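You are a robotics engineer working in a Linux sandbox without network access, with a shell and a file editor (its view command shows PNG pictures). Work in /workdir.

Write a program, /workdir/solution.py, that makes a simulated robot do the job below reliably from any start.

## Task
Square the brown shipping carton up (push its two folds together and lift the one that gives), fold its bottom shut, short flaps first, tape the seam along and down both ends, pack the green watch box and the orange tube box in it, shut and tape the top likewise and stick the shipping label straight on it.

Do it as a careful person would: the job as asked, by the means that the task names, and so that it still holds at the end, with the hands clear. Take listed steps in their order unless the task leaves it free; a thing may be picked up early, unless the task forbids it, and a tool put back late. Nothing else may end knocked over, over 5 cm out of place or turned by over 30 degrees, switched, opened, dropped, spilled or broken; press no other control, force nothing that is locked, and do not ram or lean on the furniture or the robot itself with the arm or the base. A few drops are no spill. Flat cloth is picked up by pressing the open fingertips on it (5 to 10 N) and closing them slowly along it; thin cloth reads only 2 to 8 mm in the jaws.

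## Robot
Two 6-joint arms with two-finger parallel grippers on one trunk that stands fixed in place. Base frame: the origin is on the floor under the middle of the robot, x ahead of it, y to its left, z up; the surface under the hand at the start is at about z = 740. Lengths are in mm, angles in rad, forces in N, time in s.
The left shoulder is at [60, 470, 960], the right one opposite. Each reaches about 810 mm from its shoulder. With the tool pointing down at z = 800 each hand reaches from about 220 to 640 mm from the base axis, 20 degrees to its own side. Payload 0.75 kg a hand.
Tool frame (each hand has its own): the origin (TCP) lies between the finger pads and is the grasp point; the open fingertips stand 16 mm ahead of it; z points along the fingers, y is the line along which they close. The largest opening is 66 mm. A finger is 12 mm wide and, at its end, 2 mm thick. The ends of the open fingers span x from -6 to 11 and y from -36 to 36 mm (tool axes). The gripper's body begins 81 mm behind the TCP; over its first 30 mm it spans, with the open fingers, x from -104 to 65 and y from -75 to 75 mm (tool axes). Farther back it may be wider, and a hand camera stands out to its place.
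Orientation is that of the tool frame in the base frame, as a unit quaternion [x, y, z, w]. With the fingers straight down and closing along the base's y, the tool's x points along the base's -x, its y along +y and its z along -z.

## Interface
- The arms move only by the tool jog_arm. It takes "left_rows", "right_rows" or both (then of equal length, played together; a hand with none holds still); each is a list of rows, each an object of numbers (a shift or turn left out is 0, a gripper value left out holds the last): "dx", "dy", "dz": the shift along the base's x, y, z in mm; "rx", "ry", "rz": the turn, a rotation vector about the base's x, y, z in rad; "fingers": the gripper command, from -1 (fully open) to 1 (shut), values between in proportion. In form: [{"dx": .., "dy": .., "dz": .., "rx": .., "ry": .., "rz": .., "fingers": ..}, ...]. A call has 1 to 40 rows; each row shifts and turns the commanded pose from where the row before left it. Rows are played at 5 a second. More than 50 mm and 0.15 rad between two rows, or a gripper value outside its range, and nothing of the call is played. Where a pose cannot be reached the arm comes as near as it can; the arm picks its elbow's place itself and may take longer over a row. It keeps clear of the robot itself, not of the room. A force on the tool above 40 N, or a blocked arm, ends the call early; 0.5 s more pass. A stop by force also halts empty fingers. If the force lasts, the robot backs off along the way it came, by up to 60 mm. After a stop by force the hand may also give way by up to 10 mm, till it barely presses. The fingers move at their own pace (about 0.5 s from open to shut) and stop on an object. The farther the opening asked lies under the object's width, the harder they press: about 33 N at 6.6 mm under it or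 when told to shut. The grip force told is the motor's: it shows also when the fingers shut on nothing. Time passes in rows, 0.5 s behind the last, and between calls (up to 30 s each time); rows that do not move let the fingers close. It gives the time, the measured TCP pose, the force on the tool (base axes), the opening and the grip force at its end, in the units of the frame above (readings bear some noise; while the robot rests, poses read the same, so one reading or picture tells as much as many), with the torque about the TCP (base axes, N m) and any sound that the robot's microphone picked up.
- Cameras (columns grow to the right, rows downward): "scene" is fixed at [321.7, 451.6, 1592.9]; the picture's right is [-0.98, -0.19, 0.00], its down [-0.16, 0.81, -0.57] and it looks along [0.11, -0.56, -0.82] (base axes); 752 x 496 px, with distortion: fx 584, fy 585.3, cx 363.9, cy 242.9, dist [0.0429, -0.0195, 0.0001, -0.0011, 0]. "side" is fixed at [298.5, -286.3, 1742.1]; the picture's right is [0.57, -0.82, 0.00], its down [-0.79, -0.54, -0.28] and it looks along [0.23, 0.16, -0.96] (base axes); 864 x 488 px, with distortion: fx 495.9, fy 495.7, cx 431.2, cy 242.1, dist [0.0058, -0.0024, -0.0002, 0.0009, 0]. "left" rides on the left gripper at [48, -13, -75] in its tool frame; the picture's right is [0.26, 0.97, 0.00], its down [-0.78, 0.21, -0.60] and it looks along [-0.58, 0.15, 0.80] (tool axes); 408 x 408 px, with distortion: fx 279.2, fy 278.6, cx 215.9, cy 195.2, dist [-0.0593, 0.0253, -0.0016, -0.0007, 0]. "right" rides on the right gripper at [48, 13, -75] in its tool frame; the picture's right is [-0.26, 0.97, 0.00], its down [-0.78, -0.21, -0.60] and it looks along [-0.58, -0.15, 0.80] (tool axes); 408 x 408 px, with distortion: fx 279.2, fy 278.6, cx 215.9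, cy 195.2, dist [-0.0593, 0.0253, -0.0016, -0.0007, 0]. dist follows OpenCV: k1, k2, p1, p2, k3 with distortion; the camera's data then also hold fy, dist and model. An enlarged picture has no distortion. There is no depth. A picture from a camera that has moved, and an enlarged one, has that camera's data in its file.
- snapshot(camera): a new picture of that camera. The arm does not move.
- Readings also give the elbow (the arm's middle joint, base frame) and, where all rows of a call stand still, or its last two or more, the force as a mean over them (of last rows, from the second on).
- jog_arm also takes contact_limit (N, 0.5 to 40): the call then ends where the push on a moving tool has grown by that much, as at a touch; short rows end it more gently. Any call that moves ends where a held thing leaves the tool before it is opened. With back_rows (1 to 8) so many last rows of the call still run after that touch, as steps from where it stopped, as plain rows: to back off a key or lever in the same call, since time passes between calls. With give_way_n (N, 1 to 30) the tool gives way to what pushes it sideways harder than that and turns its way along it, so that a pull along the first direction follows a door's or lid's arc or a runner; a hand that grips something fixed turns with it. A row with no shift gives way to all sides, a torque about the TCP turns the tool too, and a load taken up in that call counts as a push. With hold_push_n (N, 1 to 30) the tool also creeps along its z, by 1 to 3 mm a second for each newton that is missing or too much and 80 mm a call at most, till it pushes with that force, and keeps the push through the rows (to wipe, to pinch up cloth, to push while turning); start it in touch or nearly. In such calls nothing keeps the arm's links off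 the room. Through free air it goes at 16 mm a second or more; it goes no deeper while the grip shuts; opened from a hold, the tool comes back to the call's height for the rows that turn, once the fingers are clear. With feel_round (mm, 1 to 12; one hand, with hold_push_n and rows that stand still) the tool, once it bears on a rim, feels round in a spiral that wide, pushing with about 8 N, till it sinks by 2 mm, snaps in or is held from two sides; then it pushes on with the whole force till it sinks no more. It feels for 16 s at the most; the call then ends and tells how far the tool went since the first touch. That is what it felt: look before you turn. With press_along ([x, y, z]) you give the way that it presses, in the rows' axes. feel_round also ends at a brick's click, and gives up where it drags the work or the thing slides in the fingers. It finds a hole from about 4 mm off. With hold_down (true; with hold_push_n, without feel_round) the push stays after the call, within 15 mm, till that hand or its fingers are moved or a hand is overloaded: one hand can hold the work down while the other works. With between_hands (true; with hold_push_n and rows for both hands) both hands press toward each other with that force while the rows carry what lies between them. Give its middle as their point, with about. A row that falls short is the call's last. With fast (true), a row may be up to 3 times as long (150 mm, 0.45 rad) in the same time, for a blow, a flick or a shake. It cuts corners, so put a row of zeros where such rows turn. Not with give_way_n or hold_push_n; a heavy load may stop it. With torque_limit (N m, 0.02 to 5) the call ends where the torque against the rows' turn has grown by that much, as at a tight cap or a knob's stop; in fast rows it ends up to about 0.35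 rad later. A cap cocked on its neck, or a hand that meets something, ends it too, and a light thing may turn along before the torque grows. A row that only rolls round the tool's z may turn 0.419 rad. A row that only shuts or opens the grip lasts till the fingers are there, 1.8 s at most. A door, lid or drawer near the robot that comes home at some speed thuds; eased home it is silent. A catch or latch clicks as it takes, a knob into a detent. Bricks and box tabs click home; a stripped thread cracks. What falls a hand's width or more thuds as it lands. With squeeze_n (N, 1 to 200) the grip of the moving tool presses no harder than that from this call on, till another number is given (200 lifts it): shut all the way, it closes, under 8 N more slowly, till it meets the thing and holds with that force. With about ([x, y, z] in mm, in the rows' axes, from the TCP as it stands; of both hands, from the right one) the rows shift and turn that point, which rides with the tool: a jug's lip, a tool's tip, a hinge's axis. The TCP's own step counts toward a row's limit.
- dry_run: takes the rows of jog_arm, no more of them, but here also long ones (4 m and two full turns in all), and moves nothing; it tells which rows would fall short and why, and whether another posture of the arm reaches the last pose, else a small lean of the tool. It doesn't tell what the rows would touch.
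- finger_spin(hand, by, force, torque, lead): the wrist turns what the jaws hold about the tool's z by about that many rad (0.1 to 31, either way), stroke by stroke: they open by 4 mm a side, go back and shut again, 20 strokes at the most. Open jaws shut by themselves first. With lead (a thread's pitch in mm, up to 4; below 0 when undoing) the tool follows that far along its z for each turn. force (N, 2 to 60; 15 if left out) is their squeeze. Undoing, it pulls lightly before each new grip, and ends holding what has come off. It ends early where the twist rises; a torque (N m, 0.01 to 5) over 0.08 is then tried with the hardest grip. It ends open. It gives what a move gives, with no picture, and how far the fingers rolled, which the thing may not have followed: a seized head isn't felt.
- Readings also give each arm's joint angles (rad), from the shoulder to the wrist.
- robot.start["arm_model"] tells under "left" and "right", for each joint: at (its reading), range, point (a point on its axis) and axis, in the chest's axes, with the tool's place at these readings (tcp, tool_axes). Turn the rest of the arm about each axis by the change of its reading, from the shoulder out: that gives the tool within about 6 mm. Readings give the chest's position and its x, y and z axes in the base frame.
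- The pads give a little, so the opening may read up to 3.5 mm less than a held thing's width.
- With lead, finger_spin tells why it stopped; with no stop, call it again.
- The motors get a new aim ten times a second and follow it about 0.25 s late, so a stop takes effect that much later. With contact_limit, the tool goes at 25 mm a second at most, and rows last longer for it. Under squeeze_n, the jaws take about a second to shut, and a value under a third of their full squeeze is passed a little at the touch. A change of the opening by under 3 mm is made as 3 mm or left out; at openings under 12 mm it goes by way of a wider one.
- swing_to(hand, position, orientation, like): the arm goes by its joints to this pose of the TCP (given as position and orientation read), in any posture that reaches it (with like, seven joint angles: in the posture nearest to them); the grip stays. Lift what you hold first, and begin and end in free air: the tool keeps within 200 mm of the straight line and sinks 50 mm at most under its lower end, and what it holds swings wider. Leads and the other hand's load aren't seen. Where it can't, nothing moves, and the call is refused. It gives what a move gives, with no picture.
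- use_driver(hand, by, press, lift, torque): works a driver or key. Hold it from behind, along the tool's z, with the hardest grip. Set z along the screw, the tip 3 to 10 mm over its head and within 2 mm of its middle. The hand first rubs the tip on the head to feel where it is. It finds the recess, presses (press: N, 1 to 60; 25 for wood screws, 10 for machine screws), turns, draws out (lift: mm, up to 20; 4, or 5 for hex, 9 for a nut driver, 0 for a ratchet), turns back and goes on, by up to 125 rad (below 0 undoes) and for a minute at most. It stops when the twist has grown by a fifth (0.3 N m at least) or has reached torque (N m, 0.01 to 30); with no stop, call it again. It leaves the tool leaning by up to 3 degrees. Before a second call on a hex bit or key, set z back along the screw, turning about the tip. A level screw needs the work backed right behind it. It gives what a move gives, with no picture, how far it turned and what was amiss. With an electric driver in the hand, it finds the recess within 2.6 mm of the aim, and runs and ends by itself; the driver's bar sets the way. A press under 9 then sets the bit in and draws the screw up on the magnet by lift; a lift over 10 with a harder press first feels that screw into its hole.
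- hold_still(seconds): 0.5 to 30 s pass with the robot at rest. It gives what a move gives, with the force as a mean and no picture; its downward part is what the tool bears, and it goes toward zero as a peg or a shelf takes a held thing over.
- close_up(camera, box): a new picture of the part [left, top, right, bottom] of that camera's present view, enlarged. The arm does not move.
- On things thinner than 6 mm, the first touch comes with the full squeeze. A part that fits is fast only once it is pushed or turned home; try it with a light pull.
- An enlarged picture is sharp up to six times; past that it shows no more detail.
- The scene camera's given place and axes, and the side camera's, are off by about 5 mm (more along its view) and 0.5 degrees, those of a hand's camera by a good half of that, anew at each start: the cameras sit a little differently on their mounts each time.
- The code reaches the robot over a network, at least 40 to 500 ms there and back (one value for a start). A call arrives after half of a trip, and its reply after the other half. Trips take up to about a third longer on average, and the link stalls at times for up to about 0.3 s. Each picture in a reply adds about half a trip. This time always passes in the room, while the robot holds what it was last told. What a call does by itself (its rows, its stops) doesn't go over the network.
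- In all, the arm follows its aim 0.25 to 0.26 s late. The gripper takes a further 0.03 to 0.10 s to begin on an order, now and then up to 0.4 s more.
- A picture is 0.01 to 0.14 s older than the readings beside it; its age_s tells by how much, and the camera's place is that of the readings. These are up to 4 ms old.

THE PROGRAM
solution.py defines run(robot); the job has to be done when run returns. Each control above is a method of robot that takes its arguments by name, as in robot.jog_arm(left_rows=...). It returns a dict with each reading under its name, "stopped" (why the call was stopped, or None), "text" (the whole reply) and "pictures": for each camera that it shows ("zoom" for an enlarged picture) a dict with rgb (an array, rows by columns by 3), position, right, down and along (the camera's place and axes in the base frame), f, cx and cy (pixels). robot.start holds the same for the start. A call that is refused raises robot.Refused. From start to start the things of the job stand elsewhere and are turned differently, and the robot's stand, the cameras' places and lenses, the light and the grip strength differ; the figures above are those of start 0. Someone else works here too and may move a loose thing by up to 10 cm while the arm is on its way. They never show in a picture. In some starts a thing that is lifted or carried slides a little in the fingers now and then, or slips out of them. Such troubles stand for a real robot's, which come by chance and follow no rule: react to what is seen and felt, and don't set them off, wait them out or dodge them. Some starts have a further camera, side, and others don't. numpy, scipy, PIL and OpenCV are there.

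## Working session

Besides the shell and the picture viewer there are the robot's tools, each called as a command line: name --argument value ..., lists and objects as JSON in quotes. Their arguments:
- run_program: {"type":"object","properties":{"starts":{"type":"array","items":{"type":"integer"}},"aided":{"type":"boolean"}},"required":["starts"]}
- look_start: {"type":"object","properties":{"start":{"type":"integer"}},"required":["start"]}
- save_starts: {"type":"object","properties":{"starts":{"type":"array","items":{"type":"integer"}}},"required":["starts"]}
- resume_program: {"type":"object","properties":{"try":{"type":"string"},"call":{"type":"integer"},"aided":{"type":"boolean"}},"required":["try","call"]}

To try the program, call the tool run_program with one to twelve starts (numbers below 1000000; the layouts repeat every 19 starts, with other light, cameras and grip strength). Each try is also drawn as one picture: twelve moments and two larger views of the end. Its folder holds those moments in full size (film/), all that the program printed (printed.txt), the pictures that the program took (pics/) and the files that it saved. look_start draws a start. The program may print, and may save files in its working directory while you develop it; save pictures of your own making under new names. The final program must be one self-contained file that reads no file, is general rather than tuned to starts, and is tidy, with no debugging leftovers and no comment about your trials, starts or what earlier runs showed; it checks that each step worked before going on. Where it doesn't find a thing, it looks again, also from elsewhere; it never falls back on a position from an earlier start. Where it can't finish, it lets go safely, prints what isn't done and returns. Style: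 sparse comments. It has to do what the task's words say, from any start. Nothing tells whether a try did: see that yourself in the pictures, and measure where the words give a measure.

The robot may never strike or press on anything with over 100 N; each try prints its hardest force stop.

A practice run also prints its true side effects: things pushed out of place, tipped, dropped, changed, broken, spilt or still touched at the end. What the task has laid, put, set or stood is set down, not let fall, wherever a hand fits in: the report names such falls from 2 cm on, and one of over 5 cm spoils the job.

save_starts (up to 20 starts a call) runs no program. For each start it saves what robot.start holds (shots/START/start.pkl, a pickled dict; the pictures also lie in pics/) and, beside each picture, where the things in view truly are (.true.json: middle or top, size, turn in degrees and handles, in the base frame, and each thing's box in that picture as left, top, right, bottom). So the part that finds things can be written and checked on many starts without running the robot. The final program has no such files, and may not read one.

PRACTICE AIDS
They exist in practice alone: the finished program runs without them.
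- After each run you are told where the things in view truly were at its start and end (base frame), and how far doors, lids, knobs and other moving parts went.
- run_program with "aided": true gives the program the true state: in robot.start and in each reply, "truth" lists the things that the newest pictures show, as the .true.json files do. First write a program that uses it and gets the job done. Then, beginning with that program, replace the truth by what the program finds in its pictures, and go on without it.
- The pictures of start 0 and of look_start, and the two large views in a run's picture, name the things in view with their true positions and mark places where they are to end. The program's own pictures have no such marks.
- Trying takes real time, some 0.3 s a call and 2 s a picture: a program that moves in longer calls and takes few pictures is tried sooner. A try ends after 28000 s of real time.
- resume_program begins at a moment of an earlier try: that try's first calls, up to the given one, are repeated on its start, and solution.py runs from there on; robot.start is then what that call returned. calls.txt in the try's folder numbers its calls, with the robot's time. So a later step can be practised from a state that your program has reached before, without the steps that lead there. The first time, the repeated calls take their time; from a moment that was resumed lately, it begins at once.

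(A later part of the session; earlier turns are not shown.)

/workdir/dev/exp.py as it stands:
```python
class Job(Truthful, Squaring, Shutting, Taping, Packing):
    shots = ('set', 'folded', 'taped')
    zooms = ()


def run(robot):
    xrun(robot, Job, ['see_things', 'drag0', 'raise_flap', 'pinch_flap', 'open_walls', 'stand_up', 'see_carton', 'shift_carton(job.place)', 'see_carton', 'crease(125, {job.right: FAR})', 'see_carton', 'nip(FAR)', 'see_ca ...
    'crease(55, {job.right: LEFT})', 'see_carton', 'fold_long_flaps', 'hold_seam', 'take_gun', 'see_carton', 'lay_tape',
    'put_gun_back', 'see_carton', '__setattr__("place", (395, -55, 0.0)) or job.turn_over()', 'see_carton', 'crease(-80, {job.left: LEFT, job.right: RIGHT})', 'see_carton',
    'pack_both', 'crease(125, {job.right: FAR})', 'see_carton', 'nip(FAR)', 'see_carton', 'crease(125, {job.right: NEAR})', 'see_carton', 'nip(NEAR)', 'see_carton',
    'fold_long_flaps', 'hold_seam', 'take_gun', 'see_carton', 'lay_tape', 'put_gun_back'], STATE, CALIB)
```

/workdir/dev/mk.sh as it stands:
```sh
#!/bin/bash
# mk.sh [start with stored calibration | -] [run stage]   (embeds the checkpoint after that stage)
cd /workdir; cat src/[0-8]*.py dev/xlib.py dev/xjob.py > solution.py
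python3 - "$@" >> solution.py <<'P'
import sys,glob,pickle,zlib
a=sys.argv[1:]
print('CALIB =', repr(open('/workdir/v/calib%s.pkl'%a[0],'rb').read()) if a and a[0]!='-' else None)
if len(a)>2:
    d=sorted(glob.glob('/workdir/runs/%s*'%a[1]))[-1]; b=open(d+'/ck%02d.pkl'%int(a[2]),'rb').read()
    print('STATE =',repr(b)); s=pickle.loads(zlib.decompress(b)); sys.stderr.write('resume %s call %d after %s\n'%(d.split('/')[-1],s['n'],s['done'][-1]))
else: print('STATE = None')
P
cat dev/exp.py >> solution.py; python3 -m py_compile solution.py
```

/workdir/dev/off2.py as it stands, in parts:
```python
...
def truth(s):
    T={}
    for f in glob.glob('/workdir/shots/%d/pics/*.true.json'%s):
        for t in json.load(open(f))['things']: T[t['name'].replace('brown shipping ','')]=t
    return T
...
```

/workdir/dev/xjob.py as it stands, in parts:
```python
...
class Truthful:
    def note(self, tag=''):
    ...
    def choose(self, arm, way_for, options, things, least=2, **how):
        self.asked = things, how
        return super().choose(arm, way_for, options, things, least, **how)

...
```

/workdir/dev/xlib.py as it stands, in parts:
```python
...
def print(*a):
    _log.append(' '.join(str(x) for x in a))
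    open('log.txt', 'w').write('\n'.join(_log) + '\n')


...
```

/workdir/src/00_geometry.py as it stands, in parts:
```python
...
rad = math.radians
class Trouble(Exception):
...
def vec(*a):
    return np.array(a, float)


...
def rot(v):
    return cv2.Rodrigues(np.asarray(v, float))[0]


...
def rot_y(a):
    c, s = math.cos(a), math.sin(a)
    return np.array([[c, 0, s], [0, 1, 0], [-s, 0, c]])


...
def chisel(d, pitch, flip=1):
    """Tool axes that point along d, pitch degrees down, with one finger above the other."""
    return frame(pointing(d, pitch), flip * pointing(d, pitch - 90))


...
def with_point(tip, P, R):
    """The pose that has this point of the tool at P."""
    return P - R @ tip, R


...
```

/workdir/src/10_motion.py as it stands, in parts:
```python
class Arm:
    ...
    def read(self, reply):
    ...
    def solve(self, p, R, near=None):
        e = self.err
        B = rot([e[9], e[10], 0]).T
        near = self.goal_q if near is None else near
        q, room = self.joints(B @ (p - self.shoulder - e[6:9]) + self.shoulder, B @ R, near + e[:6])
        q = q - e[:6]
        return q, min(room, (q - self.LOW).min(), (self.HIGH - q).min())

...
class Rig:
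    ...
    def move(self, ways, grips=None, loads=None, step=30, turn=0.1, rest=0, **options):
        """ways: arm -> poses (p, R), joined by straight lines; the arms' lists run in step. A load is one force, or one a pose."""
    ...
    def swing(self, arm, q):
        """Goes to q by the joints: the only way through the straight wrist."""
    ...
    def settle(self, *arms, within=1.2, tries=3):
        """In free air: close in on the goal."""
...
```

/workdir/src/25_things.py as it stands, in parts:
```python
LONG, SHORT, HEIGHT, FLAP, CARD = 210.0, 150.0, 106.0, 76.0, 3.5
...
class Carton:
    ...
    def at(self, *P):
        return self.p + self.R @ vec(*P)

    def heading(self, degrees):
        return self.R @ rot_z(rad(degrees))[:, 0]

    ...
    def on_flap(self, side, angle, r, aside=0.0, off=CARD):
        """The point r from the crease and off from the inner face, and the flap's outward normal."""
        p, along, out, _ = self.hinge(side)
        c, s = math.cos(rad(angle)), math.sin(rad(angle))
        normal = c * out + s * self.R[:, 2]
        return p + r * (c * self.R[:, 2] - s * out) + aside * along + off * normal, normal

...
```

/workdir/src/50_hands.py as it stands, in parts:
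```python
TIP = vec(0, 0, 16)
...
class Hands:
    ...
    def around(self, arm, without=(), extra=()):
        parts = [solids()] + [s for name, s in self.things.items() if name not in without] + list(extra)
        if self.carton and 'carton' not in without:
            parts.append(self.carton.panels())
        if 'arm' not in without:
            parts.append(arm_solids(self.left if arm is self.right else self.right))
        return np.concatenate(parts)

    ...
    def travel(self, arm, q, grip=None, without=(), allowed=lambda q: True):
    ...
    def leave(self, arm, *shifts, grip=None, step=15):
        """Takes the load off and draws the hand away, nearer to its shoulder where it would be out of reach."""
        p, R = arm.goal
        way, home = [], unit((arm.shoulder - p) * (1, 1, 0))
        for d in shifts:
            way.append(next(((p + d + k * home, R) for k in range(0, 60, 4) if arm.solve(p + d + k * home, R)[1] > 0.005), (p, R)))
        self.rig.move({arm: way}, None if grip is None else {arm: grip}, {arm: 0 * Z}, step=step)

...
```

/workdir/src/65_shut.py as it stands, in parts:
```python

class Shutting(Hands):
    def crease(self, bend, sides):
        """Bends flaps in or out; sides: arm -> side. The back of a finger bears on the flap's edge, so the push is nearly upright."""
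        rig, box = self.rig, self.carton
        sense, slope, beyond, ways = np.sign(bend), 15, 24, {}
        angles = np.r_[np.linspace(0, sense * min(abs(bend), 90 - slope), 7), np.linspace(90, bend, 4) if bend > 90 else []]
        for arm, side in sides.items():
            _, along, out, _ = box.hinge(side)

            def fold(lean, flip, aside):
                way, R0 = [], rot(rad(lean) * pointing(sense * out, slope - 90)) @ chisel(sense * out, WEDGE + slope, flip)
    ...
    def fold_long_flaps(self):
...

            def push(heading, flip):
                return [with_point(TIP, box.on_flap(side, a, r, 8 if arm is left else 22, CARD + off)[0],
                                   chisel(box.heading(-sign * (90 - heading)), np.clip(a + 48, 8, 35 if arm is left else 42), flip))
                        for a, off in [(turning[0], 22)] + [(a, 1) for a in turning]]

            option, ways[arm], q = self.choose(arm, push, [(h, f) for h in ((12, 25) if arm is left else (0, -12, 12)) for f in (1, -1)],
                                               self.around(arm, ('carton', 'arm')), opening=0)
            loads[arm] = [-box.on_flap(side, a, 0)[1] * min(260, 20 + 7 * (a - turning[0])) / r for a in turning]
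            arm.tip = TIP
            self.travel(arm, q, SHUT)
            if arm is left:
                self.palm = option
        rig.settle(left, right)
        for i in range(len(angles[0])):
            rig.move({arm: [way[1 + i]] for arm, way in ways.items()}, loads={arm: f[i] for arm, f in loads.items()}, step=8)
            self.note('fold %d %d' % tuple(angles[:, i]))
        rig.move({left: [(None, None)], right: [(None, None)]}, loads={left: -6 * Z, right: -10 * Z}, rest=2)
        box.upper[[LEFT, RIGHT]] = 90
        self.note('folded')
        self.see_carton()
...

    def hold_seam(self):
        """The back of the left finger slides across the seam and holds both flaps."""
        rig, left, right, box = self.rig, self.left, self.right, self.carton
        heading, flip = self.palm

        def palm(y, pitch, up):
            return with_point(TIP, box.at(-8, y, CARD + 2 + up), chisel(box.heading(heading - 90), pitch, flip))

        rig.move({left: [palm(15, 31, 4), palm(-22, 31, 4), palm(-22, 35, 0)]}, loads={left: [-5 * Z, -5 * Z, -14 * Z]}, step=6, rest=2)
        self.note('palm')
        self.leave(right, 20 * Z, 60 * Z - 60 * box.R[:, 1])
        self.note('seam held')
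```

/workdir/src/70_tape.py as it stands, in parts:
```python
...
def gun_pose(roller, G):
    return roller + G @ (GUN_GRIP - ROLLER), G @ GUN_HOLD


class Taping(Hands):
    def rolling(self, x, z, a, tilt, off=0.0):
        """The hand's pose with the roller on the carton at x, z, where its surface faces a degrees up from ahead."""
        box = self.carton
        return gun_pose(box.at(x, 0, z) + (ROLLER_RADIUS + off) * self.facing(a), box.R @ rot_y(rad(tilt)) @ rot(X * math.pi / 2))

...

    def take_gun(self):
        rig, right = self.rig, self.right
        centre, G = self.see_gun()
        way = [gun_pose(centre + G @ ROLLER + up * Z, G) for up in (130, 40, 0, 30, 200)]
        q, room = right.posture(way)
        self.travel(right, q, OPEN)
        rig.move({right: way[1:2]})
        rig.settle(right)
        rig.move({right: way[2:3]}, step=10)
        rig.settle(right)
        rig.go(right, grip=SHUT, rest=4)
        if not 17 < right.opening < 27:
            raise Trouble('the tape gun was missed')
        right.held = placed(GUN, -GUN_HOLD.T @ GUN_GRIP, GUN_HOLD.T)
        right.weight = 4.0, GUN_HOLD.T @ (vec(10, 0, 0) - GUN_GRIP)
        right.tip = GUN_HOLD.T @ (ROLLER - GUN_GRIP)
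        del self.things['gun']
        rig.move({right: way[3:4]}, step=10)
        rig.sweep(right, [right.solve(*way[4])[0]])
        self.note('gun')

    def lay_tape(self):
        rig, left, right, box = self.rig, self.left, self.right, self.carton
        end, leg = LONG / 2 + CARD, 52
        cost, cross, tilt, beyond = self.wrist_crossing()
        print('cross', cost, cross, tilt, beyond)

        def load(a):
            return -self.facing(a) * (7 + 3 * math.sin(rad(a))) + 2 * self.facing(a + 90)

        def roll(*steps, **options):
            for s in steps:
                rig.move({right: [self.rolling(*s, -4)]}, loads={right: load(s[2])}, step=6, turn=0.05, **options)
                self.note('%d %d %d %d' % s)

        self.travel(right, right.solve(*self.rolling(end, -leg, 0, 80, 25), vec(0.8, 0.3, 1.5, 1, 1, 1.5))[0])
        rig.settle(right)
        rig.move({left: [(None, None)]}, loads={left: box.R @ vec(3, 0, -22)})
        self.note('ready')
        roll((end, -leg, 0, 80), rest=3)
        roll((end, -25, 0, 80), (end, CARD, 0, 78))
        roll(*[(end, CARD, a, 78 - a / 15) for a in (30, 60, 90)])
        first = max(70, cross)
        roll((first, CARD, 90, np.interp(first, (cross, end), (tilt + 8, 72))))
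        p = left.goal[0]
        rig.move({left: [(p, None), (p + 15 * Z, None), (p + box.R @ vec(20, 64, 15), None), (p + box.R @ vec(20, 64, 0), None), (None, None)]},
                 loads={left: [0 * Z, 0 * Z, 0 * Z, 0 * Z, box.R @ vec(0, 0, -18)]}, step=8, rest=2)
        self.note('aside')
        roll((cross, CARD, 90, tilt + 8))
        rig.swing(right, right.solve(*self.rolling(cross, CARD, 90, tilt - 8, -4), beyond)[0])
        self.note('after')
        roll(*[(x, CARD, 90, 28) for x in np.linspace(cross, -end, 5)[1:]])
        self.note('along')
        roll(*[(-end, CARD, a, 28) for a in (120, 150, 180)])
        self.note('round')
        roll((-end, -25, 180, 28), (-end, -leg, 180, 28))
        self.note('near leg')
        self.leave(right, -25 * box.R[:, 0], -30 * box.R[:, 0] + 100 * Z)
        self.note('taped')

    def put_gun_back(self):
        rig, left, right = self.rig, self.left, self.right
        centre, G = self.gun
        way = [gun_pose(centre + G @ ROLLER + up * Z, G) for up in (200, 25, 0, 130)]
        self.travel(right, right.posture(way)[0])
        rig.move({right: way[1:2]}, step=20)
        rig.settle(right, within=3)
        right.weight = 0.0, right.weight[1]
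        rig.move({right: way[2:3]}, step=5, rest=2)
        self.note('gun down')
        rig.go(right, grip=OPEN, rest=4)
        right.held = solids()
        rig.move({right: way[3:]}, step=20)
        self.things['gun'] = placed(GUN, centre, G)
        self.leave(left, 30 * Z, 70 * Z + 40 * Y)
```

```bash
cd /workdir && cat dev/xlib.py dev/off2.py dev/mont.py; nproc; free -g
```

```text
import pickle, time, zlib
np.set_printoptions(precision=2, suppress=True, linewidth=200)
_log = []


def print(*a):
    _log.append(' '.join(str(x) for x in a))
    open('log.txt', 'w').write('\n'.join(_log) + '\n')


TR = {}
_heard = Rig.heard


def heard(self, r):
    for t in (r.get('truth') or []):
        TR[t['name'].replace('brown shipping ', '')] = t
    if 'left_position' in r:
        self.last = r
        self.calls = getattr(self, 'calls', 0) + 1
        extra = [l for l in r['text'].split('\n') if not l.startswith(('left_', 'right_', 'chest', 'time_s', 'left joints', 'right joints', 'truth', 'stops so far'))]
        if any(extra) and self.calls > 1:
            print('  NOTE', ' / '.join(extra)[:260])
    return _heard(self, r)


Rig.heard = heard


def show(rig, arm, tag=''):
    p, R = arm.pose
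    print(tag, arm.name[0], 't=%.0f' % rig.last['time_s'], p, 'lag', arm.goal[0] - p, 'a%.1f' % np.degrees(norm(unrot(R @ arm.goal[1].T))), 'F', arm.force, 'op', arm.opening)


def state(tag=''):
    s = ' '.join('%s=%.0f' % (''.join(w[0] for w in n.split()[1:]), t['now']) for n, t in sorted(TR.items()) if 'now' in t)
    c = TR.get('carton', {})
    print(tag, '|', c.get('centre'), c.get('yaw'), c.get('tilt'), s)


def true_flat():
    c = TR['carton']; a = rad(c['yaw'])
    return vec(c['centre'][0] - 105 * math.cos(a), c['centre'][1] - 105 * math.sin(a), a)


DOWN = frame(-Z, Y)
PARK = {'left': vec(330, 430, 1050), 'right': vec(330, -560, 1080)}


def park(rig, *arms):
    for a in arms: rig.sweep(a, [a.solve(PARK[a.name], DOWN, vec(0, 0, 1.5, 0, 1.5, 0))[0]])


def xcalibrate(rig):
    pose = true_flat(); rng = np.random.default_rng(1); sights = []
    park(rig, rig.left, rig.right)
    for n in list(rig.fixed):
        cam = rig.look(n); m = match_flat(cam, free_view(rig, cam), pose, 9)
        print(n, m and len(m[0]))
        if m: sights.append((n, cam, m))
    for arm in (rig.left, rig.right):
        views = choose_views(arm, on_table(pose, vec(180, 0, 0)), 6, rng)
        home = arm.goal_q
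        while views:
            q = views.pop(int(np.argmin([abs(v - arm.goal_q).sum() for v in views])))
            rig.sweep(arm, [q] if way_clear(arm, arm.goal_q, q) else [home, q])
            cam = rig.look(arm.name); m = match_flat(cam, free_view(rig, cam), pose, 48)
            show(rig, arm, m and len(m[0]))
            if m: sights.append((arm.name, cam, m))
        park(rig, arm)
    pose, mis = adjust(rig, pose, sights, 0.1)
    print(pose, np.round(mis, 2).tolist())
    for a in (rig.left, rig.right):
        print(np.degrees(a.err[:6]), a.err[6:9], np.degrees(a.err[9:11]), a.err[11:14], np.degrees(a.err[14:]))
    print(rig.fixed_err)
    for a in (rig.left, rig.right): a.goal_q = a.goal_q
    pickle.dump(dict(err={h: a.err for h, a in rig.arms.items()}, mount={h: a.mount for h, a in rig.arms.items()}, fixed_err=rig.fixed_err, fixed={n: dict(c.__dict__, rgb=None, shape=c.rgb.shape) for n, c in rig.fixed.items()}), open('calib.pkl', 'wb'))
    return pose


def xrig(robot, calib=None):
    rig = Rig(robot); rig.heard(robot.start)
    if calib:
        d = pickle.loads(calib)
        for h, a in rig.arms.items():
            a.err, a.mount = d['err'][h], d['mount'][h]
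        rig.fixed_err = d['fixed_err']
        for n, c in d['fixed'].items():
            cam = Camera.__new__(Camera); cam.__dict__.update(c); cam.rgb = np.zeros(c['shape'], np.uint8); rig.fixed[n] = cam
    return rig


JL = []


def jlog(rig, arm):
    """commanded-minus-read joint angles against the joint torques that the wrench reading implies"""
    qa = arm.joints(*arm.aim, arm.q)[0]
    R0 = arm.chain(arm.q)[1]
    Jw = np.array([unrot(arm.chain(arm.q + 1e-4 * e)[1] @ R0.T) for e in np.eye(6)]).T / 1e-4
    tau = arm.force @ arm.jacobian(arm.q, np.zeros(3)) / 1000 + np.array(rig.last[arm.name + '_torque']) @ Jw
    JL.append((arm.name, qa - arm.q - arm.sag(arm.q), tau, arm.q))
    pickle.dump(JL, open('jl.pkl', 'wb'))


def ang(n):
    return TR['carton ' + n]['now']


def tip_pose(P, R, t):
    return np.asarray(P, float) - R @ t, R


QNEAR = vec(0.6, 0.4, 1.3, 0, 1.2, 0)


def angs():
    return ' '.join('%s=%.0f' % (''.join(w[0] for w in n.split()[1:]), t['now']) for n, t in sorted(TR.items()) if 'now' in t and (abs(t['now']) > 0.5 and 'back wall' not in n))


def begin(rig, ways, grips=None):
    qs = {}
    for arm, way in ways.items():
        q, room = arm.posture(way)
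        print('posture', arm.name, q, 'room %.2f' % room)
        qs[arm] = [q]
    why = rig.sweep(qs, grips)
    for arm in ways:
        if abs(arm.q - qs[arm][0]).max() > 0.15: print('  POSTURE OFF', arm.name, arm.q, why)
import json,glob,pickle,sys,os
exec(''.join(open(f).read() for f in sorted(glob.glob('/workdir/src/[0-8]*.py'))))
from PIL import Image
np.set_printoptions(precision=1, suppress=True, linewidth=200)
def rundir(n=None,s=None):
    return sorted(glob.glob('/workdir/runs/'+('' if n is None else '%03d'%n)+'*'+('' if s is None else 'start%d'%s)))[-1]
def loadpic(path):
    d=json.load(open(path[:-4]+'.json')); d['rgb']=np.array(Image.open(path).convert('RGB')); return d
def load(n,k,s=None):
    return Camera(loadpic(sorted(glob.glob(rundir(n,s)+'/pics/%03d_*.png'%k))[0]))
def rect(cam,o,ex,ey,xr,yr,s=3,grid=20,g=0.7):
    xs=np.arange(xr[0],xr[1],1/s); ys=np.arange(yr[1],yr[0],-1/s)
    P=np.asarray(o,float)+xs[None,:,None]*np.asarray(ex,float)+ys[:,None,None]*np.asarray(ey,float)
    uv=cam.project(P).astype(np.float32)
    im=cv2.remap(cam.rgb,uv[...,0],uv[...,1],cv2.INTER_LINEAR)
    im=(255*(im/255.)**g).astype(np.uint8)
    if grid:
        o2=im.copy()
        for x in range(int(np.ceil(xr[0]/grid)*grid),int(xr[1]),grid):
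            c=int((x-xr[0])*s); cv2.line(o2,(c,0),(c,im.shape[0]),(0,255,255),1); cv2.putText(im,str(x),(c+1,10),0,0.33,(0,0,255))
        for y in range(int(np.ceil(yr[0]/grid)*grid),int(yr[1]),grid):
            c=int((yr[1]-y)*s); cv2.line(o2,(0,c),(im.shape[1],c),(0,255,255),1); cv2.putText(im,str(y),(1,c-2),0,0.33,(0,0,255))
        im=cv2.addWeighted(im,0.75,o2,0.25,0)
    return im
def save(im,n='a'): Image.fromarray(im).save('/workdir/v/%s.png'%n)
def tile(ims,cols,W,H=None):
    H=H or int(W*0.66); out=np.zeros((H*((len(ims)+cols-1)//cols),W*cols,3),np.uint8)
    for k,a in enumerate(ims):
        s=min(W/a.shape[1],H/a.shape[0]); a=cv2.resize(a,(int(a.shape[1]*s),int(a.shape[0]*s)),interpolation=cv2.INTER_AREA)
        out[(k//cols)*H:(k//cols)*H+a.shape[0],(k%cols)*W:(k%cols)*W+a.shape[1]]=a
    return out
def outline(im,mask,col=(0,255,255)):
    im=np.ascontiguousarray(im); cv2.drawContours(im,cv2.findContours(mask.astype(np.uint8),cv2.RETR_LIST,cv2.CHAIN_APPROX_NONE)[0],-1,col,1); return im
def start(s): return pickle.load(open('/workdir/shots/%d/start.pkl'%s,'rb'))
def truth(s):
    T={}
    for f in glob.glob('/workdir/shots/%d/pics/*.true.json'%s):
        for t in json.load(open(f))['things']: T[t['name'].replace('brown shipping ','')]=t
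    return T
class Stub:
    def __init__(self,s): self.start=start(s)
#!/usr/bin/env python3
import sys,glob,os
from PIL import Image, ImageDraw
# mont.py cols width pattern...
cols=int(sys.argv[1]); W=int(sys.argv[2])
run=sorted(glob.glob('/workdir/runs/*'))[-1]
fs=[]
for p in sys.argv[3:]:
    if p.startswith('@'):
        run=sorted(glob.glob('/workdir/runs/'+p[1:]+'*'))[-1]; continue
    fs+=sorted(glob.glob(p if p.startswith('/') else run+'/'+(p if '/' in p else 'pics/'+p)+('' if p.endswith(('png','jpg')) else '*.png')))
ims=[]
if not fs: Image.new('RGB',(8,8)).save('/workdir/v/a.png'); sys.exit('no pictures')
for f in fs:
    a=Image.open(f).convert('RGB'); h=int(W*0.66) if os.environ.get('SQ') is None else W
    s=min(W/a.size[0],h/a.size[1]); a=a.resize((int(a.size[0]*s),int(a.size[1]*s)),Image.LANCZOS)
    if os.environ.get('G'): a=a.point(lambda v:int(255*(v/255)**float(os.environ['G'])))
    ImageDraw.Draw(a).text((3,3),os.path.basename(f)[:-4],fill=(0,255,255)); ims.append(a)
rows=(len(ims)+cols-1)//cols
im=Image.new('RGB',(W*cols,h*rows))
for k,a in enumerate(ims): im.paste(a,((k%cols)*W,(k//cols)*h))
im.save('/workdir/v/a.png'); print(len(ims),im.size)
2
               total        used        free      shared  buff/cache   available
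Mem:               3           0           3           0           0           3
Swap:              0           0           0
```

```bash
cd /workdir && dev/lg 050 | tail -75 | cut -c1-230; ls runs | tail -5
```

```text
fold 25    t=611 R [-97 -13  56] [-5 -4  9] op 0.0 [388 -60 848] yaw 1 tilt 0 skew 1 [ 91 -37  25 -32] [90 90 90 90]
fold 37    t=612 R [-87 -13  51] [-4 -5  4] op 0.0 [388 -60 848] yaw 1 tilt 0 skew 1 [ 91 -37  33 -32] [90 90 90 90]
fold 50    t=614 R [-76 -13  43] [-8 -7  2] op 0.0 [388 -60 848] yaw 1 tilt 0 skew 1 [ 91 -37  44 -32] [90 90 90 90]
fold 62    t=615 R [-66 -13  31] [-6 -7  3] op 0.0 [388 -59 848] yaw 1 tilt 0 skew 1 [ 91 -37  56 -32] [90 90 90 90]
fold 75    t=617 R [-58 -12  17] [-6 -7  3] op 0.0 [388 -59 848] yaw 1 tilt 0 skew 1 [ 91 -37  70 -32] [90 90 90 90]
fold 90    t=618 R [-55 -13   1] [5 4 3] op 0.0 [388 -59 848] yaw 1 tilt 0 skew 1 [ 91 -37  87 -32] [90 90 90 90]
fold 101   t=619 R [-56 -13  -8] [5 5 2] op 0.0 [388 -59 848] yaw 1 tilt 0 skew 1 [ 91 -37  98 -32] [90 90 90 90]
fold 113   t=621 R [-57 -13 -17] [4 6 2] op 0.0 [388 -59 848] yaw 1 tilt 0 skew 1 [ 91 -37 107 -32] [90 90 90 90]
fold 125   t=622 R [-61 -12 -26] [3 5 2] op 0.0 [388 -59 848] yaw 1 tilt 0 skew 1 [ 91 -37 119 -32] [90 90 90 90]
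creased    t=626 R [-55 -13  69] [ 0  1 -2] op 0.0 [386 -60 848] yaw 1 tilt 0 skew 1 [ 91 -37  62 -32] [90 90 90 90]
== 36 see_carton t=626 calls 381
seen       t=626 R [-55 -13  69] [ 0  1 -2] op 0.0 [386 -60 848] yaw 1 tilt 0 skew 1 [ 91 -37  62 -32] [90 90 90 90]
== 37 nip(NEAR) t=626 calls 382
  choose right straddle room 20.0 (-10, 1, -12) [ 1.02  0.4   1.52  0.09  1.06 -0.68]
astride    t=631 R [-80  11 -34] [0 2 5] op 59.6 [386 -60 848] yaw 1 tilt 0 skew 1 [ 91 -37 121 -32] [90 90 90 90]
nip 0.3    t=633 R [-86  11 -36] [4 5 0] op 44.0 [387 -60 848] yaw 1 tilt 0 skew 1 [ 91 -37 131 -32] [90 90 90 90]
  NOTE stopped in row 4 (right hand): the held thing left the tool; the commanded pose is now the measured one
nip 0.7    t=635 R [-93  12 -37] [1 0 2] op 27.8 [388 -60 848] yaw 1 tilt 0 skew 1 [ 91 -37 145 -32] [90 90 90 90]
  NOTE stopped in row 5 (right hand): the held thing left the tool; the commanded pose is now the measured one
nip 1.0    t=637 R [-101   11  -40] [ 0 -1  0] op 12.6 [388 -60 848] yaw 1 tilt 0 skew 1 [ 91 -37 166 -32] [90 90 90 90]
nipped     t=640 R [-85   9  43] [ 0 -1 -2] op 60.3 [388 -60 848] yaw 1 tilt 0 skew 1 [ 91 -37  91 -32] [90 90 90 90]
== 38 see_carton t=640 calls 390
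seen       t=640 R [-85   9  43] [ 0 -1 -2] op 60.3 [388 -60 848] yaw 1 tilt 0 skew 1 [ 91 -37  91 -32] [90 90 90 90]
== 39 fold_long_flaps t=640 calls 391
  choose left push room 20.0 (12, 1) [0.61 0.54 2.14 2.33 1.07 1.89]
  choose right push room 20.0 (0, 1) [ 0.23  0.51  2.05  1.55  1.21 -1.03]
fold -36 -31 t=657 L [ -6 112  40] [ 0  0 -3] R [  19 -107   42] [ 0  0 -4] op 0.0 [388 -60 848] yaw 1 tilt 0 skew 1 [ 91 -36  91 -32] [90 90 90 90]
fold -26 -21 t=658 L [ -6 103  43] [ 0  0 -2] R [ 19 -99  45] [ 0 -2 -3] op 0.0 [388 -60 848] yaw 1 tilt 0 skew 1 [ 91 -27  91 -24] [90 90 90 90]
fold -16 -11 t=659 L [-6 95 45] [ 0  3 -1] R [ 19 -90  47] [ 0 -2  0] op 0.0 [388 -60 848] yaw 1 tilt 0 skew 1 [ 91 -17  91 -12] [90 90 90 90]
fold -6 0  t=660 L [-6 84 50] [-1  5 -1] R [ 20 -82  48] [ 1 -3 -2] op 0.0 [388 -60 848] yaw 1 tilt 0 skew 1 [91 -3 91 -3] [90 90 90 90]
fold 4 9   t=661 L [-6 73 52] [-3  6  1] R [ 16 -70  50] [-3 -4  2] op 0.0 [388 -60 848] yaw 1 tilt 0 skew 1 [91  8 90 10] [90 90 90 90]
fold 14 19 t=662 L [-7 62 51] [-2  5  1] R [ 18 -62  50] [-3 -4  2] op 0.0 [388 -60 848] yaw 1 tilt 0 skew 1 [91 20 90 19] [90 90 90 90]
fold 24 29 t=663 L [-4 55 48] [-3  7  4] R [ 19 -54  46] [-3 -7  3] op 0.0 [388 -60 848] yaw 1 tilt 0 skew 1 [91 28 90 29] [90 90 90 90]
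fold 34 39 t=664 L [-5 46 42] [-4  8  3] R [ 20 -46  41] [-4 -7  4] op 0.0 [388 -60 848] yaw 1 tilt 0 skew 1 [91 40 90 39] [90 90 90 90]
fold 45 45 t=666 L [-5 39 36] [-4  8  3] R [ 19 -43  38] [-4 -7  5] op 0.0 [388 -60 848] yaw 1 tilt 0 skew 1 [91 50 90 44] [90 90 90 90]
fold 56 56 t=667 L [-4 32 29] [-4  9  5] R [ 20 -35  28] [-3 -6  6] op 0.0 [388 -60 848] yaw 1 tilt 0 skew 1 [91 61 90 59] [90 90 90 90]
fold 67 67 t=668 L [-3 27 20] [-3  7  5] R [ 20 -30  20] [-4 -7  6] op 0.0 [388 -60 848] yaw 1 tilt 0 skew 1 [91 71 90 70] [90 90 90 90]
fold 78 78 t=669 L [-2 22 11] [-3  5  5] R [ 20 -26  11] [-4 -6  6] op 0.0 [388 -60 848] yaw 1 tilt 0 skew 1 [91 81 90 81] [90 90 90 90]
fold 90 90 t=670 L [-2 20  2] [-2  3  6] R [ 22 -22   3] [-3 -3  8] op 0.0 [388 -60 848] yaw 1 tilt 0 skew 1 [91 90 90 90] [90 90 90 90]
folded     t=671 L [-1 19  2] [0 3 5] R [ 22 -22   2] [-4 -4 11] op 0.0 [388 -60 848] yaw 1 tilt 0 skew 1 [91 90 90 90] [90 90 90 90]
seen       t=671 L [-1 19  2] [0 3 5] R [ 22 -22   2] [-4 -4 11] op 0.0 [388 -60 848] yaw 1 tilt 0 skew 1 [91 90 90 90] [90 90 90 90]
== 40 hold_seam t=671 calls 412
palm       t=675 L [  1 -20   2] [-4  6 11] R [ 23 -22   2] [-2 -3 11] op 0.0 [388 -60 848] yaw 1 tilt 0 skew 1 [91 87 92 90] [90 90 90 90]
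seam held  t=677 L [  1 -20   2] [-2  5 11] R [ 21 -81  58] [ 4  2 -2] op 0.0 [388 -60 848] yaw 1 tilt 0 skew 1 [91 87 92 90] [90 90 90 90]
== 41 take_gun t=677 calls 414
gun        t=693 L [  2 -21   2] [-2  4 10] op 21.8 [388 -60 848] yaw 1 tilt 0 skew 1 [91 87 92 90] [90 90 90 90]
      roller [ 245 -482  106] off in gun [-1 -3 -2] turn [-0.1  0.3 -0.9] T [-0.2  0.2 -0.1]
== 42 see_carton t=693 calls 425
seen       t=693 L [  2 -21   2] [-2  4 10] op 21.8 [388 -60 848] yaw 1 tilt 0 skew 1 [91 87 92 90] [90 90 90 90]
      roller [ 245 -480  106] off in gun [ 0 -2 -2] turn [-0.1  0.3 -0.3] T [-0.2  0.2 -0.1]
== 43 lay_tape t=693 calls 426
cross 0.04732636497555587 -65 53 [ 1.31 -0.18  2.31  0.88 -0.22  1.37]
ready      t=702 L [  2 -22   2] [-3  3 14] R [145   1 -57] [ 5  4 -4] op 21.8 [388 -60 848] yaw 1 tilt 0 skew 1 [91 87 92 90] [90 90 90 90]
      roller [140   6 -54] off in gun [-4 -4 -5] turn [-0.1  0.7 -0.6] T [-0.   0.1  0. ]
  NOTE heard: rip
108 -52 0 80 t=704 L [  2 -22   2] [-1  1 16] R [112   3 -55] [12  4 -5] op 22.2 [388 -60 848] yaw 1 tilt 0 skew 1 [91 87 92 90] [90 90 90 90]
      roller [120   9 -52] off in gun [-1  9 -6] turn [-0.2  1.2  3.3] T [-0.  -0.8  0.1]
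  NOTE heard: rip
108 -25 0 80 t=706 L [  2 -22   2] [-2  0 15] R [111   1 -33] [ 6  1 -7] op 22.6 [388 -60 848] yaw 1 tilt 0 skew 1 [91 87 92 90] [90 90 90 90]
      roller [122   7 -30] off in gun [-1 11 -5] turn [-0.2  0.9  4. ] T [ 0.1 -0.9 -0.1]
  NOTE heard: rip
108 3 0 78 t=708 L [  2 -22   2] [-2 -2 15] R [105   9   3] [ 7  2 -5] op 22.6 [388 -60 848] yaw 1 tilt 0 skew 1 [91 87 92 90] [90 90 90 90]
      roller [117  13   6] off in gun [-1 12 -4] turn [-0.1  0.8  4.4] T [ 0.  -0.6 -0.1]
108 3 30 76 t=709 L [  2 -22   2] [-1 -1 15] R [103   7   2] [11  4 -1] op 22.6 [388 -60 848] yaw 1 tilt 0 skew 1 [91 87 92 90] [90 90 90 90]
      roller [116  12   6] off in gun [-1 13 -5] turn [-0.2  0.8  4.7] T [-0.  -0.8  0.1]
108 3 60 74 t=710 L [  2 -22   2] [ 0 -2 14] R [102   5   2] [10  4  0] op 22.9 [388 -60 848] yaw 1 tilt 0 skew 1 [91 87 92 90] [90 90 90 90]
      roller [116  11   6] off in gun [ 0 15 -6] turn [-0.2  1.3  5.1] T [ 0.1 -0.7  0.1]
108 3 90 72 t=711 L [  2 -22   2] [-1 -1 14] R [106  -2  -3] [ 8  3 -2] op 22.9 [388 -60 848] yaw 1 tilt 0 skew 1 [91 87 92 90] [90 90 90 90]
      roller [120   6   2] off in gun [ 0 15 -8] turn [-0.3  1.9  5.2] T [ 0.  -0.4  0. ]
  NOTE heard: rip
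70 3 90 69 t=713 L [  2 -22   2] [-1  0 15] R [ 86 -14  -4] [12  4 -4] op 24.1 [388 -60 848] yaw 1 tilt 0 skew 1 [91 87 92 90] [90 90 90 90]
      roller [116  -5   6] off in gun [ 1 31 -9] turn [-0.4  2.1  9.7] T [ 0.2 -1.   0.1]
TROUBLE the left hand cannot reach [378. -69. 878.]
trouble    t=713 L [  2 -22   2] [-1  0 15] R [ 86 -14  -4] [12  4 -4] op 24.1 [388 -60 848] yaw 1 tilt 0 skew 1 [91 87 92 90] [90 90 90 90]
      roller [116  -5   6] off in gun [ 1 31 -9] turn [-0.4  2.1  9.7] T [ 0.2 -1.   0.1]
046_start0
047_start0
048_start0
049_start0
050_start0
```

```bash
cd /workdir && dev/lg 045 | tail -75 | cut -c1-200; python3 - <<'E'
exec(open('/workdir/dev/off2.py').read())
T=truth(0)
for k in T:
    if 'label' in k or 'feeder' in k or 'leaf' in k or 'tape' in k: print(k,T[k])
E
```

```text
== 23 lay_tape t=266 calls 165
cross 0.10805334095233532 55 38 [ 1.08 -0.13  2.2   0.57 -0.26  1.41]
ready      t=275 L [  1 -16   2] [-4  3 15] R [144   0 -58] [ 7  4 -4] op 21.8 [407 -84 922] yaw -5 tilt 0 skew 2 [90 87 92 90] [0 0 0 1]
      roller [142   3 -53] off in gun [-5 -1 -2] turn [-0.   0.1  0.4] T [-0.   0.1 -0.1]
  NOTE heard: rip
108 -52 0 80 t=278 L [  2 -17   2] [-5  4 14] R [109   5 -54] [13  3 -4] op 22.6 [406 -84 922] yaw -5 tilt 0 skew 2 [90 87 92 90] [0 0 0 2]
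      roller [122   7 -50] off in gun [-2 13 -2] turn [-0.   0.1  4.8] T [-0.2 -0.8 -0. ]
  NOTE heard: rip
108 -25 0 80 t=279 L [  2 -17   2] [-3  2 14] R [109   3 -33] [ 6  2 -6] op 22.6 [406 -84 922] yaw -5 tilt 0 skew 2 [90 87 92 90] [0 0 0 2]
      roller [121   6 -29] off in gun [-1 13 -3] turn [-0.1  0.4  4.8] T [ 0.1 -0.8 -0.1]
  NOTE heard: rip
108 3 0 78 t=281 L [  2 -17   2] [-3  2 15] R [107   5  -3] [ 5  0 -5] op 22.6 [406 -84 922] yaw -5 tilt 0 skew 2 [90 87 92 90] [0 0 0 2]
      roller [121  10   2] off in gun [-2 14 -4] turn [-0.2  1.   5.1] T [-0.  -0.7 -0.1]
108 3 30 76 t=282 L [  2 -17   2] [-2  3 15] R [102   6   1] [12  3 -1] op 22.9 [406 -84 922] yaw -5 tilt 0 skew 2 [90 87 92 90] [0 0 0 2]
      roller [117  11   5] off in gun [-1 15 -6] turn [-0.2  1.2  5.5] T [ 0.1 -0.8 -0. ]
108 3 60 74 t=283 L [  1 -16   2] [-2  2 15] R [101   3   0] [11  3  0] op 22.9 [406 -84 922] yaw -5 tilt 0 skew 2 [90 87 92 90] [0 0 0 2]
      roller [117  10   5] off in gun [ 0 17 -7] turn [-0.3  1.8  5.8] T [ 0.1 -0.7  0.1]
108 3 90 72 t=284 L [  1 -16   2] [-2  2 14] R [105  -1  -3] [ 7  3 -1] op 22.9 [406 -84 922] yaw -5 tilt 0 skew 2 [90 87 92 90] [0 0 0 2]
      roller [121   6   2] off in gun [-1 17 -7] turn [-0.3  1.9  5.9] T [ 0.  -0.2  0. ]
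  NOTE heard: rip, rip
70 3 90 53 t=288 L [  6 -16   2] [-4  3 13] R [77 -5  1] [7 2 3] op 23.7 [402 -84 922] yaw -5 tilt 0 skew -1 [91 87 92 90] [0 0 0 2]
      roller [100   2  17] off in gun [-1 28 -7] turn [-0.4  2.1  9. ] T [-0.1 -0.5  0. ]
  NOTE heard: rip
aside      t=293 L [19 43  2] [-1  0 14] R [61  5  0] [3 2 1] op 22.9 [402 -84 922] yaw -5 tilt 0 skew -1 [91 90 92 90] [0 0 0 2]
      roller [79  8 13] off in gun [-1 22 -3] turn [-0.2  1.   7.2] T [ 0.1 -0.4 -0. ]
  NOTE heard: rip
55 3 90 46 t=295 L [19 43  2] [-2  1 14] R [47  6 -3] [4 1 2] op 22.9 [402 -84 922] yaw -5 tilt 0 skew -1 [91 90 92 90] [0 0 0 2]
      roller [65  9 13] off in gun [-1 24 -4] turn [-0.2  1.1  7.5] T [-0.1 -0.4  0. ]
after      t=296 L [19 43  2] [ 0  3 14] R [45  2 -6] [2 3 0] op 22.9 [402 -84 922] yaw -5 tilt 0 skew -1 [91 90 92 90] [0 0 0 2]
      roller [57  5 14] off in gun [-1 24 -3] turn [-0.2  1.2  7.4] T [-0.  -0.3 -0. ]
  NOTE heard: rip
14 3 90 28 t=298 L [19 43  2] [-2  1 13] R [ 5  4 -7] [3 4 1] op 22.9 [402 -84 922] yaw -5 tilt 0 skew -1 [91 90 92 90] [0 0 0 2]
      roller [16  7 14] off in gun [-1 23 -4] turn [-0.3  1.5  7.2] T [-0.  -0.5  0.1]
  NOTE heard: rip, rip
-26 3 90 28 t=300 L [19 43  2] [-2  1 13] R [-36   4  -7] [1 4 0] op 22.9 [402 -84 922] yaw -5 tilt 0 skew -1 [91 90 92 90] [0 0 0 2]
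      roller [-24   7  14] off in gun [ 0 24 -3] turn [-0.3  1.5  7.5] T [-0.  -0.4  0.1]
  NOTE heard: rip
-67 3 90 28 t=302 L [19 43  2] [-2  3 14] R [-78   3  -6] [2 2 0] op 22.9 [402 -84 922] yaw -5 tilt 0 skew -1 [91 90 92 90] [0 0 0 2]
      roller [-66   6  15] off in gun [-1 24 -4] turn [-0.3  1.7  7.6] T [ 0.  -0.3  0.1]
  NOTE heard: rip
-108 3 90 28 t=305 L [19 43  2] [ 0  2 14] R [-118    1   -7] [ 0 -3  1] op 22.9 [402 -84 922] yaw -5 tilt 0 skew -1 [91 90 92 90] [0 0 0 2]
      roller [-106    2   15] off in gun [-1 25 -2] turn [-0.2  1.1  7.8] T [-0.  -0.4  0.1]
along      t=305 L [19 43  2] [ 0  2 14] R [-118    1   -7] [ 0 -3  1] op 22.9 [402 -84 922] yaw -5 tilt 0 skew -1 [91 90 92 90] [0 0 0 2]
      roller [-128   -4  -18] off in gun [ -3 -15   5] turn [ 0.1 -0.4 -2.2] T [-0.  -0.4  0.1]
-108 3 120 28 t=306 L [19 43  2] [-2  0 14] R [-121   -5  -18] [ 0 -2 -4] op 21.8 [402 -84 922] yaw -5 tilt 0 skew -1 [91 90 92 90] [0 0 0 2]
      roller [-120   -7  -15] off in gun [-1  4  2] turn [-0.1  0.4  1.6] T [0.1 0.4 0.2]
  NOTE heard: rip
-108 3 150 28 t=307 L [19 43  2] [-1  1 14] R [-120   -4  -14] [-3  1 -3] op 21.8 [402 -84 922] yaw -5 tilt 0 skew -1 [91 90 92 90] [0 0 0 2]
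      roller [-121  -10  -14] off in gun [-2  0  5] turn [ 0.1 -0.4  0.8] T [0.1 1.  0.1]
-108 3 180 28 t=308 L [19 43  2] [-1  0 14] R [-117   -3   -8] [-6  0 -3] op 21.5 [403 -83 922] yaw -5 tilt 0 skew -1 [91 90 92 90] [0 1 0 2]
      roller [-122  -14  -11] off in gun [-3 -5 11] turn [ 0.4 -2.1 -0.4] T [ 0.1  1.2 -0.1]
round      t=308 L [19 43  2] [-1  0 14] R [-117   -3   -8] [-6  0 -3] op 21.5 [403 -83 922] yaw -5 tilt 0 skew -1 [91 90 92 90] [0 1 0 2]
      roller [-122  -14  -11] off in gun [-3 -5 11] turn [ 0.4 -2.1 -0.4] T [ 0.1  1.2 -0.1]
  NOTE heard: rip
-108 -25 180 28 t=310 L [19 43  2] [ 0  0 13] R [-116   -3  -31] [-6  1 -1] op 21.5 [404 -82 922] yaw -5 tilt 0 skew -1 [91 90 92 90] [0 1 0 2]
      roller [-122  -13  -35] off in gun [-3 -6 10] turn [ 0.3 -1.7 -0.6] T [ 0.   1.2 -0. ]
  NOTE heard: rip
-108 -52 180 28 t=311 L [19 43  2] [ 0  1 14] R [-117   -3  -57] [-6  0 -2] op 21.5 [404 -82 922] yaw -5 tilt 0 skew -1 [91 90 92 90] [0 1 0 2]
      roller [-122  -14  -60] off in gun [-3 -4 11] turn [ 0.4 -2.  -0.3] T [ 0.   1.  -0.1]
near leg   t=311 L [19 43  2] [ 0  1 14] R [-117   -3  -57] [-6  0 -2] op 21.5 [404 -82 922] yaw -5 tilt 0 skew -1 [91 90 92 90] [0 1 0 2]
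      roller [-122  -14  -60] off in gun [-3 -4 11] turn [ 0.4 -2.  -0.3] T [ 0.   1.  -0.1]
  NOTE heard: snap
taped      t=314 L [19 42  2] [-1  1 15] R [-145    1   44] [ 0  1 -7] op 21.5 [404 -82 922] yaw -5 tilt 0 skew -1 [91 90 92 90] [0 1 0 2]
      roller [-149  -10   42] off in gun [-3 -4 12] turn [ 0.4 -1.9 -0.5] T [0.1 0.2 0. ]
shipping label {'name': 'shipping label', 'centre': [604.0, 140.0, 815.0], 'size': [76.0, 114.0, 0.0], 'yaw': -90.0, 'tilt': 0, 'foot_top_z': [814.0, 816.0], 'box': [178, 232, 237, 280]}
```

```bash
cd /workdir && python3 - <<'E'
import re
s=open('src/65_shut.py').read()
old=s[s.index("            def push(heading, flip):"):s.index("            loads[arm] = [-box.on_flap")]
new='''            def push(heading, flip):
                way = [with_point(TIP, box.on_flap(side, a, r, 8 if arm is left else 22, CARD + off)[0],
                                  chisel(box.heading(-sign * (90 - heading)), np.clip(a + 48, 8, 35 if arm is left else 42), flip))
                       for a, off in [(turning[0], 22)] + [(a, 1) for a in turning]]
                return way + [self.palm(x, y, up, 35, heading, flip) for x, y in (ACROSS, ASIDE) for up in (0, 20) if arm is left]

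            option, ways[arm], q = self.choose(arm, push, [(h, f) for h in ((12, 25, 0) if arm is left else (0, -12, 12)) for f in (1, -1)],
                                               self.around(arm, ('carton', 'arm')), opening=0)
'''
s=s.replace(old,new).replace("self.palm = option","self.holding = option")
old=s[s.index("    def hold_seam(self):"):]
new='''    def palm(self, x, y, up, pitch, heading, flip):
        return with_point(TIP, self.carton.at(x, y, CARD + 2 + up), chisel(self.carton.heading(heading - 90), pitch, flip))

    def hold_seam(self):
        """The back of the left finger slides across the seam and holds both flaps."""
        way = [self.palm(ACROSS[0], y, up, pitch, *self.holding) for y, up, pitch in ((15, 4, 31), (ACROSS[1], 4, 31), (ACROSS[1], 0, 35))]
        self.rig.move({self.left: way}, loads={self.left: [-5 * Z, -5 * Z, -14 * Z]}, step=6, rest=2)
        self.note('palm')
        self.leave(self.right, 20 * Z, 60 * Z - 60 * self.carton.R[:, 1])
        self.note('seam held')
'''
s=s.replace(old,new).replace("\n\nclass Shutting(Hands):","\n\nACROSS, ASIDE = (-8, -22), (8, 50)  # where the left fingertip holds the shut flaps, before and after the first tape is on\n\n\nclass Shutting(Hands):")
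open('src/65_shut.py','w').write(s)

s=open('src/70_tape.py').read()
old=s[s.index("    def rolling(self"):s.index("    def take_gun")]
new='''    def rolling(self, x, z, tilt):
        """The hand's pose with the roller's axis at x, z over the seam."""
        return gun_pose(self.carton.at(x, 0, z), self.carton.R @ rot_y(rad(tilt)) @ rot(X * math.pi / 2))

    def wrist_crossing(self):
        """Where on the seam, and at what tilt of the gun, the wrist can pass through straight without rolling."""
        tried = []
        for x in range(-95, 71, 5):
            for tilt in range(32, 66, 3):
                before, after = (self.right.solve(*self.rolling(x, 12, tilt + s * 8), vec(0.8, 0.3, 1.5, 1, s, 1.5))[0] for s in (1, -1))
                if before[4] > 0.1 and after[4] < -0.1:
                    tried.append((abs(before[3] - after[3]) + abs(before[4] + after[4]), x, tilt, after))
        if not tried:
            raise Trouble('the seam lies badly for the tape gun')
        return min(tried, key=lambda t: t[0])

'''
s=s.replace(old,new)
old=s[s.index("    def lay_tape(self"):s.index("    def put_gun_back")]
new='''    def lay_tape(self):
        """Up the far wall, along the seam and down the near wall, in one strip."""
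        rig, left, right, box = self.rig, self.left, self.right, self.carton
        end, top, leg = LONG / 2 + CARD + 8, CARD + 8, -52
        cost, cross, tilt, beyond = self.wrist_crossing()
        print('cross', cost, cross, tilt, beyond)

        def roll(*steps, **options):
            for s in steps:
                rig.move({right: [self.rolling(*s[:3])]}, loads={right: box.R @ vec(s[3], 0, s[4])}, step=6, turn=0.05, **options)
                self.note('%d %d %d' % s[:3])

        self.travel(right, right.solve(*self.rolling(end + 28, leg, 80), vec(0.8, 0.3, 1.5, 1, 1, 1.5))[0])
        rig.settle(right)
        rig.move({left: [(None, None)]}, loads={left: box.R @ vec(3, 0, -22)})
        self.note('ready')
        roll((end, leg, 80, -7, 1), rest=3)
        roll((end, -5, 80, -7, 2), (end - 3, top, 78, -6, 2), (end - 14, top + 1, 76, -3, -1), (end - 28, top, 73, -2, -6))
        roll((70, top, np.interp(70, (cross, end), (tilt + 8, 72)), -2, -8))
        rig.move({left: [(None, None)] + [self.palm(*spot, up, 35, *self.holding) for spot, up in ((ACROSS, 15), (ASIDE, 15), (ASIDE, 0), (ASIDE, 0))]},
                 loads={left: [0 * Z, 0 * Z, 0 * Z, 0 * Z, -18 * Z]}, step=8, rest=2)
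        self.note('aside')
        roll((cross, top, tilt + 8, -2, -8))
        rig.swing(right, right.solve(*self.rolling(cross, top, tilt - 8), beyond)[0])
        self.note('after')
        roll(((cross - 100) / 2, top, 28, -2, -8), (-100, top, 28, -2, -7), (-end, top, 28, 0, -4), (-end - 4, 0, 28, 3, -2), (-end, -15, 28, 7, -1), (-end, leg, 28, 7, -1))
        self.note('near leg')
        self.leave(right, -25 * box.R[:, 0], -30 * box.R[:, 0] + 100 * Z)
        self.note('taped')

'''
s=s.replace(old,new)
open('src/70_tape.py','w').write(s)
E
sed -i "s/    zooms = ()/    zooms = ('taped',)/; s/shots = ('set', 'folded', 'taped')/shots = ()/" dev/exp.py
dev/mk.sh - 050 38 && python3 dev/sim.py | cut -c1-200 | grep -v '^fold' | tail -32
```

```text
== 39 fold_long_flaps t=0 calls 391resume 050_start0 call 391 after see_carton
Traceback (most recent call last):
  File "/workdir/dev/sim.py", line 38, in <module>
    try: G['run'](Robot())
         ~~~~~~~~^^^^^^^^^
  File "solution.py", line 1622, in run
    xrun(robot, Job, ['see_things', 'drag0', 'raise_flap', 'pinch_flap', 'open_walls', 'stand_up', 'see_carton', 'shift_carton(job.place)', 'see_carton', 'crease(125, {job.right: FAR})', 'see_carton', 'nip(FAR)', 'see_carton', 'crease(125, {job.right: NEAR})', 'see_carton', 'nip(NEAR)', 'see_carton',
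    ~~~~^^^^^^^^^^^^^^^^^^^^^^^^^^^^^^^^^^^^^^^^^^^^^^^^^^^^^^^^^^^^^^^^^^^^^^^^^^^^^^^^^^^^^^^^^^^^^^^^^^^^^^^^^^^^^^^^^^^^^^^^^^^^^^^^^^^^^^^^^^^^^^^^^^^^^^^^^^^^^^^^^^^^^^^^^^^^^^^^^^^^^^^^^^^^^^^^^^^^^^^^^^^^^^^^^^^^^^^^^^^^^^^^^^^^^^^^^^^^^^^^^^^^^^^^^^^^^^^^^^^^^^^^^^^^^^^^^^^^^^^^^^^^^^^^^^^^^
  File "solution.py", line 1603, in xrun
    eval('job.' + name + ('' if name.endswith(')') else '()'))
    ~~~~^^^^^^^^^^^^^^^^^^^^^^^^^^^^^^^^^^^^^^^^^^^^^^^^^^^^^^
  File "<string>", line 1, in <module>
  File "solution.py", line 1059, in fold_long_flaps
    option, ways[arm], q = self.choose(arm, push, [(h, f) for h in ((12, 25, 0) if arm is left else (0, -12, 12)) for f in (1, -1)],
                           ~~~~~~~~~~~^^^^^^^^^^^^^^^^^^^^^^^^^^^^^^^^^^^^^^^^^^^^^^^^^^^^^^^^^^^^^^^^^^^^^^^^^^^^^^^^^^^^^^^^^^^^^^
  File "solution.py", line 1509, in choose
    return super().choose(arm, way_for, options, things, least, **how)
           ~~~~~~~~~~~~~~^^^^^^^^^^^^^^^^^^^^^^^^^^^^^^^^^^^^^^^^^^^^^
  File "solution.py", line 786, in choose
    way = way_for(*option)
  File "solution.py", line 1057, in push
    return way + [self.palm(x, y, up, 35, heading, flip) for x, y in (ACROSS, ASIDE) for up in (0, 20) if arm is left]
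                  ~~~~~~~~~^^^^^^^^^^^^^^^^^^^^^^^^^^^^^
TypeError: 'tuple' object is not callable
```

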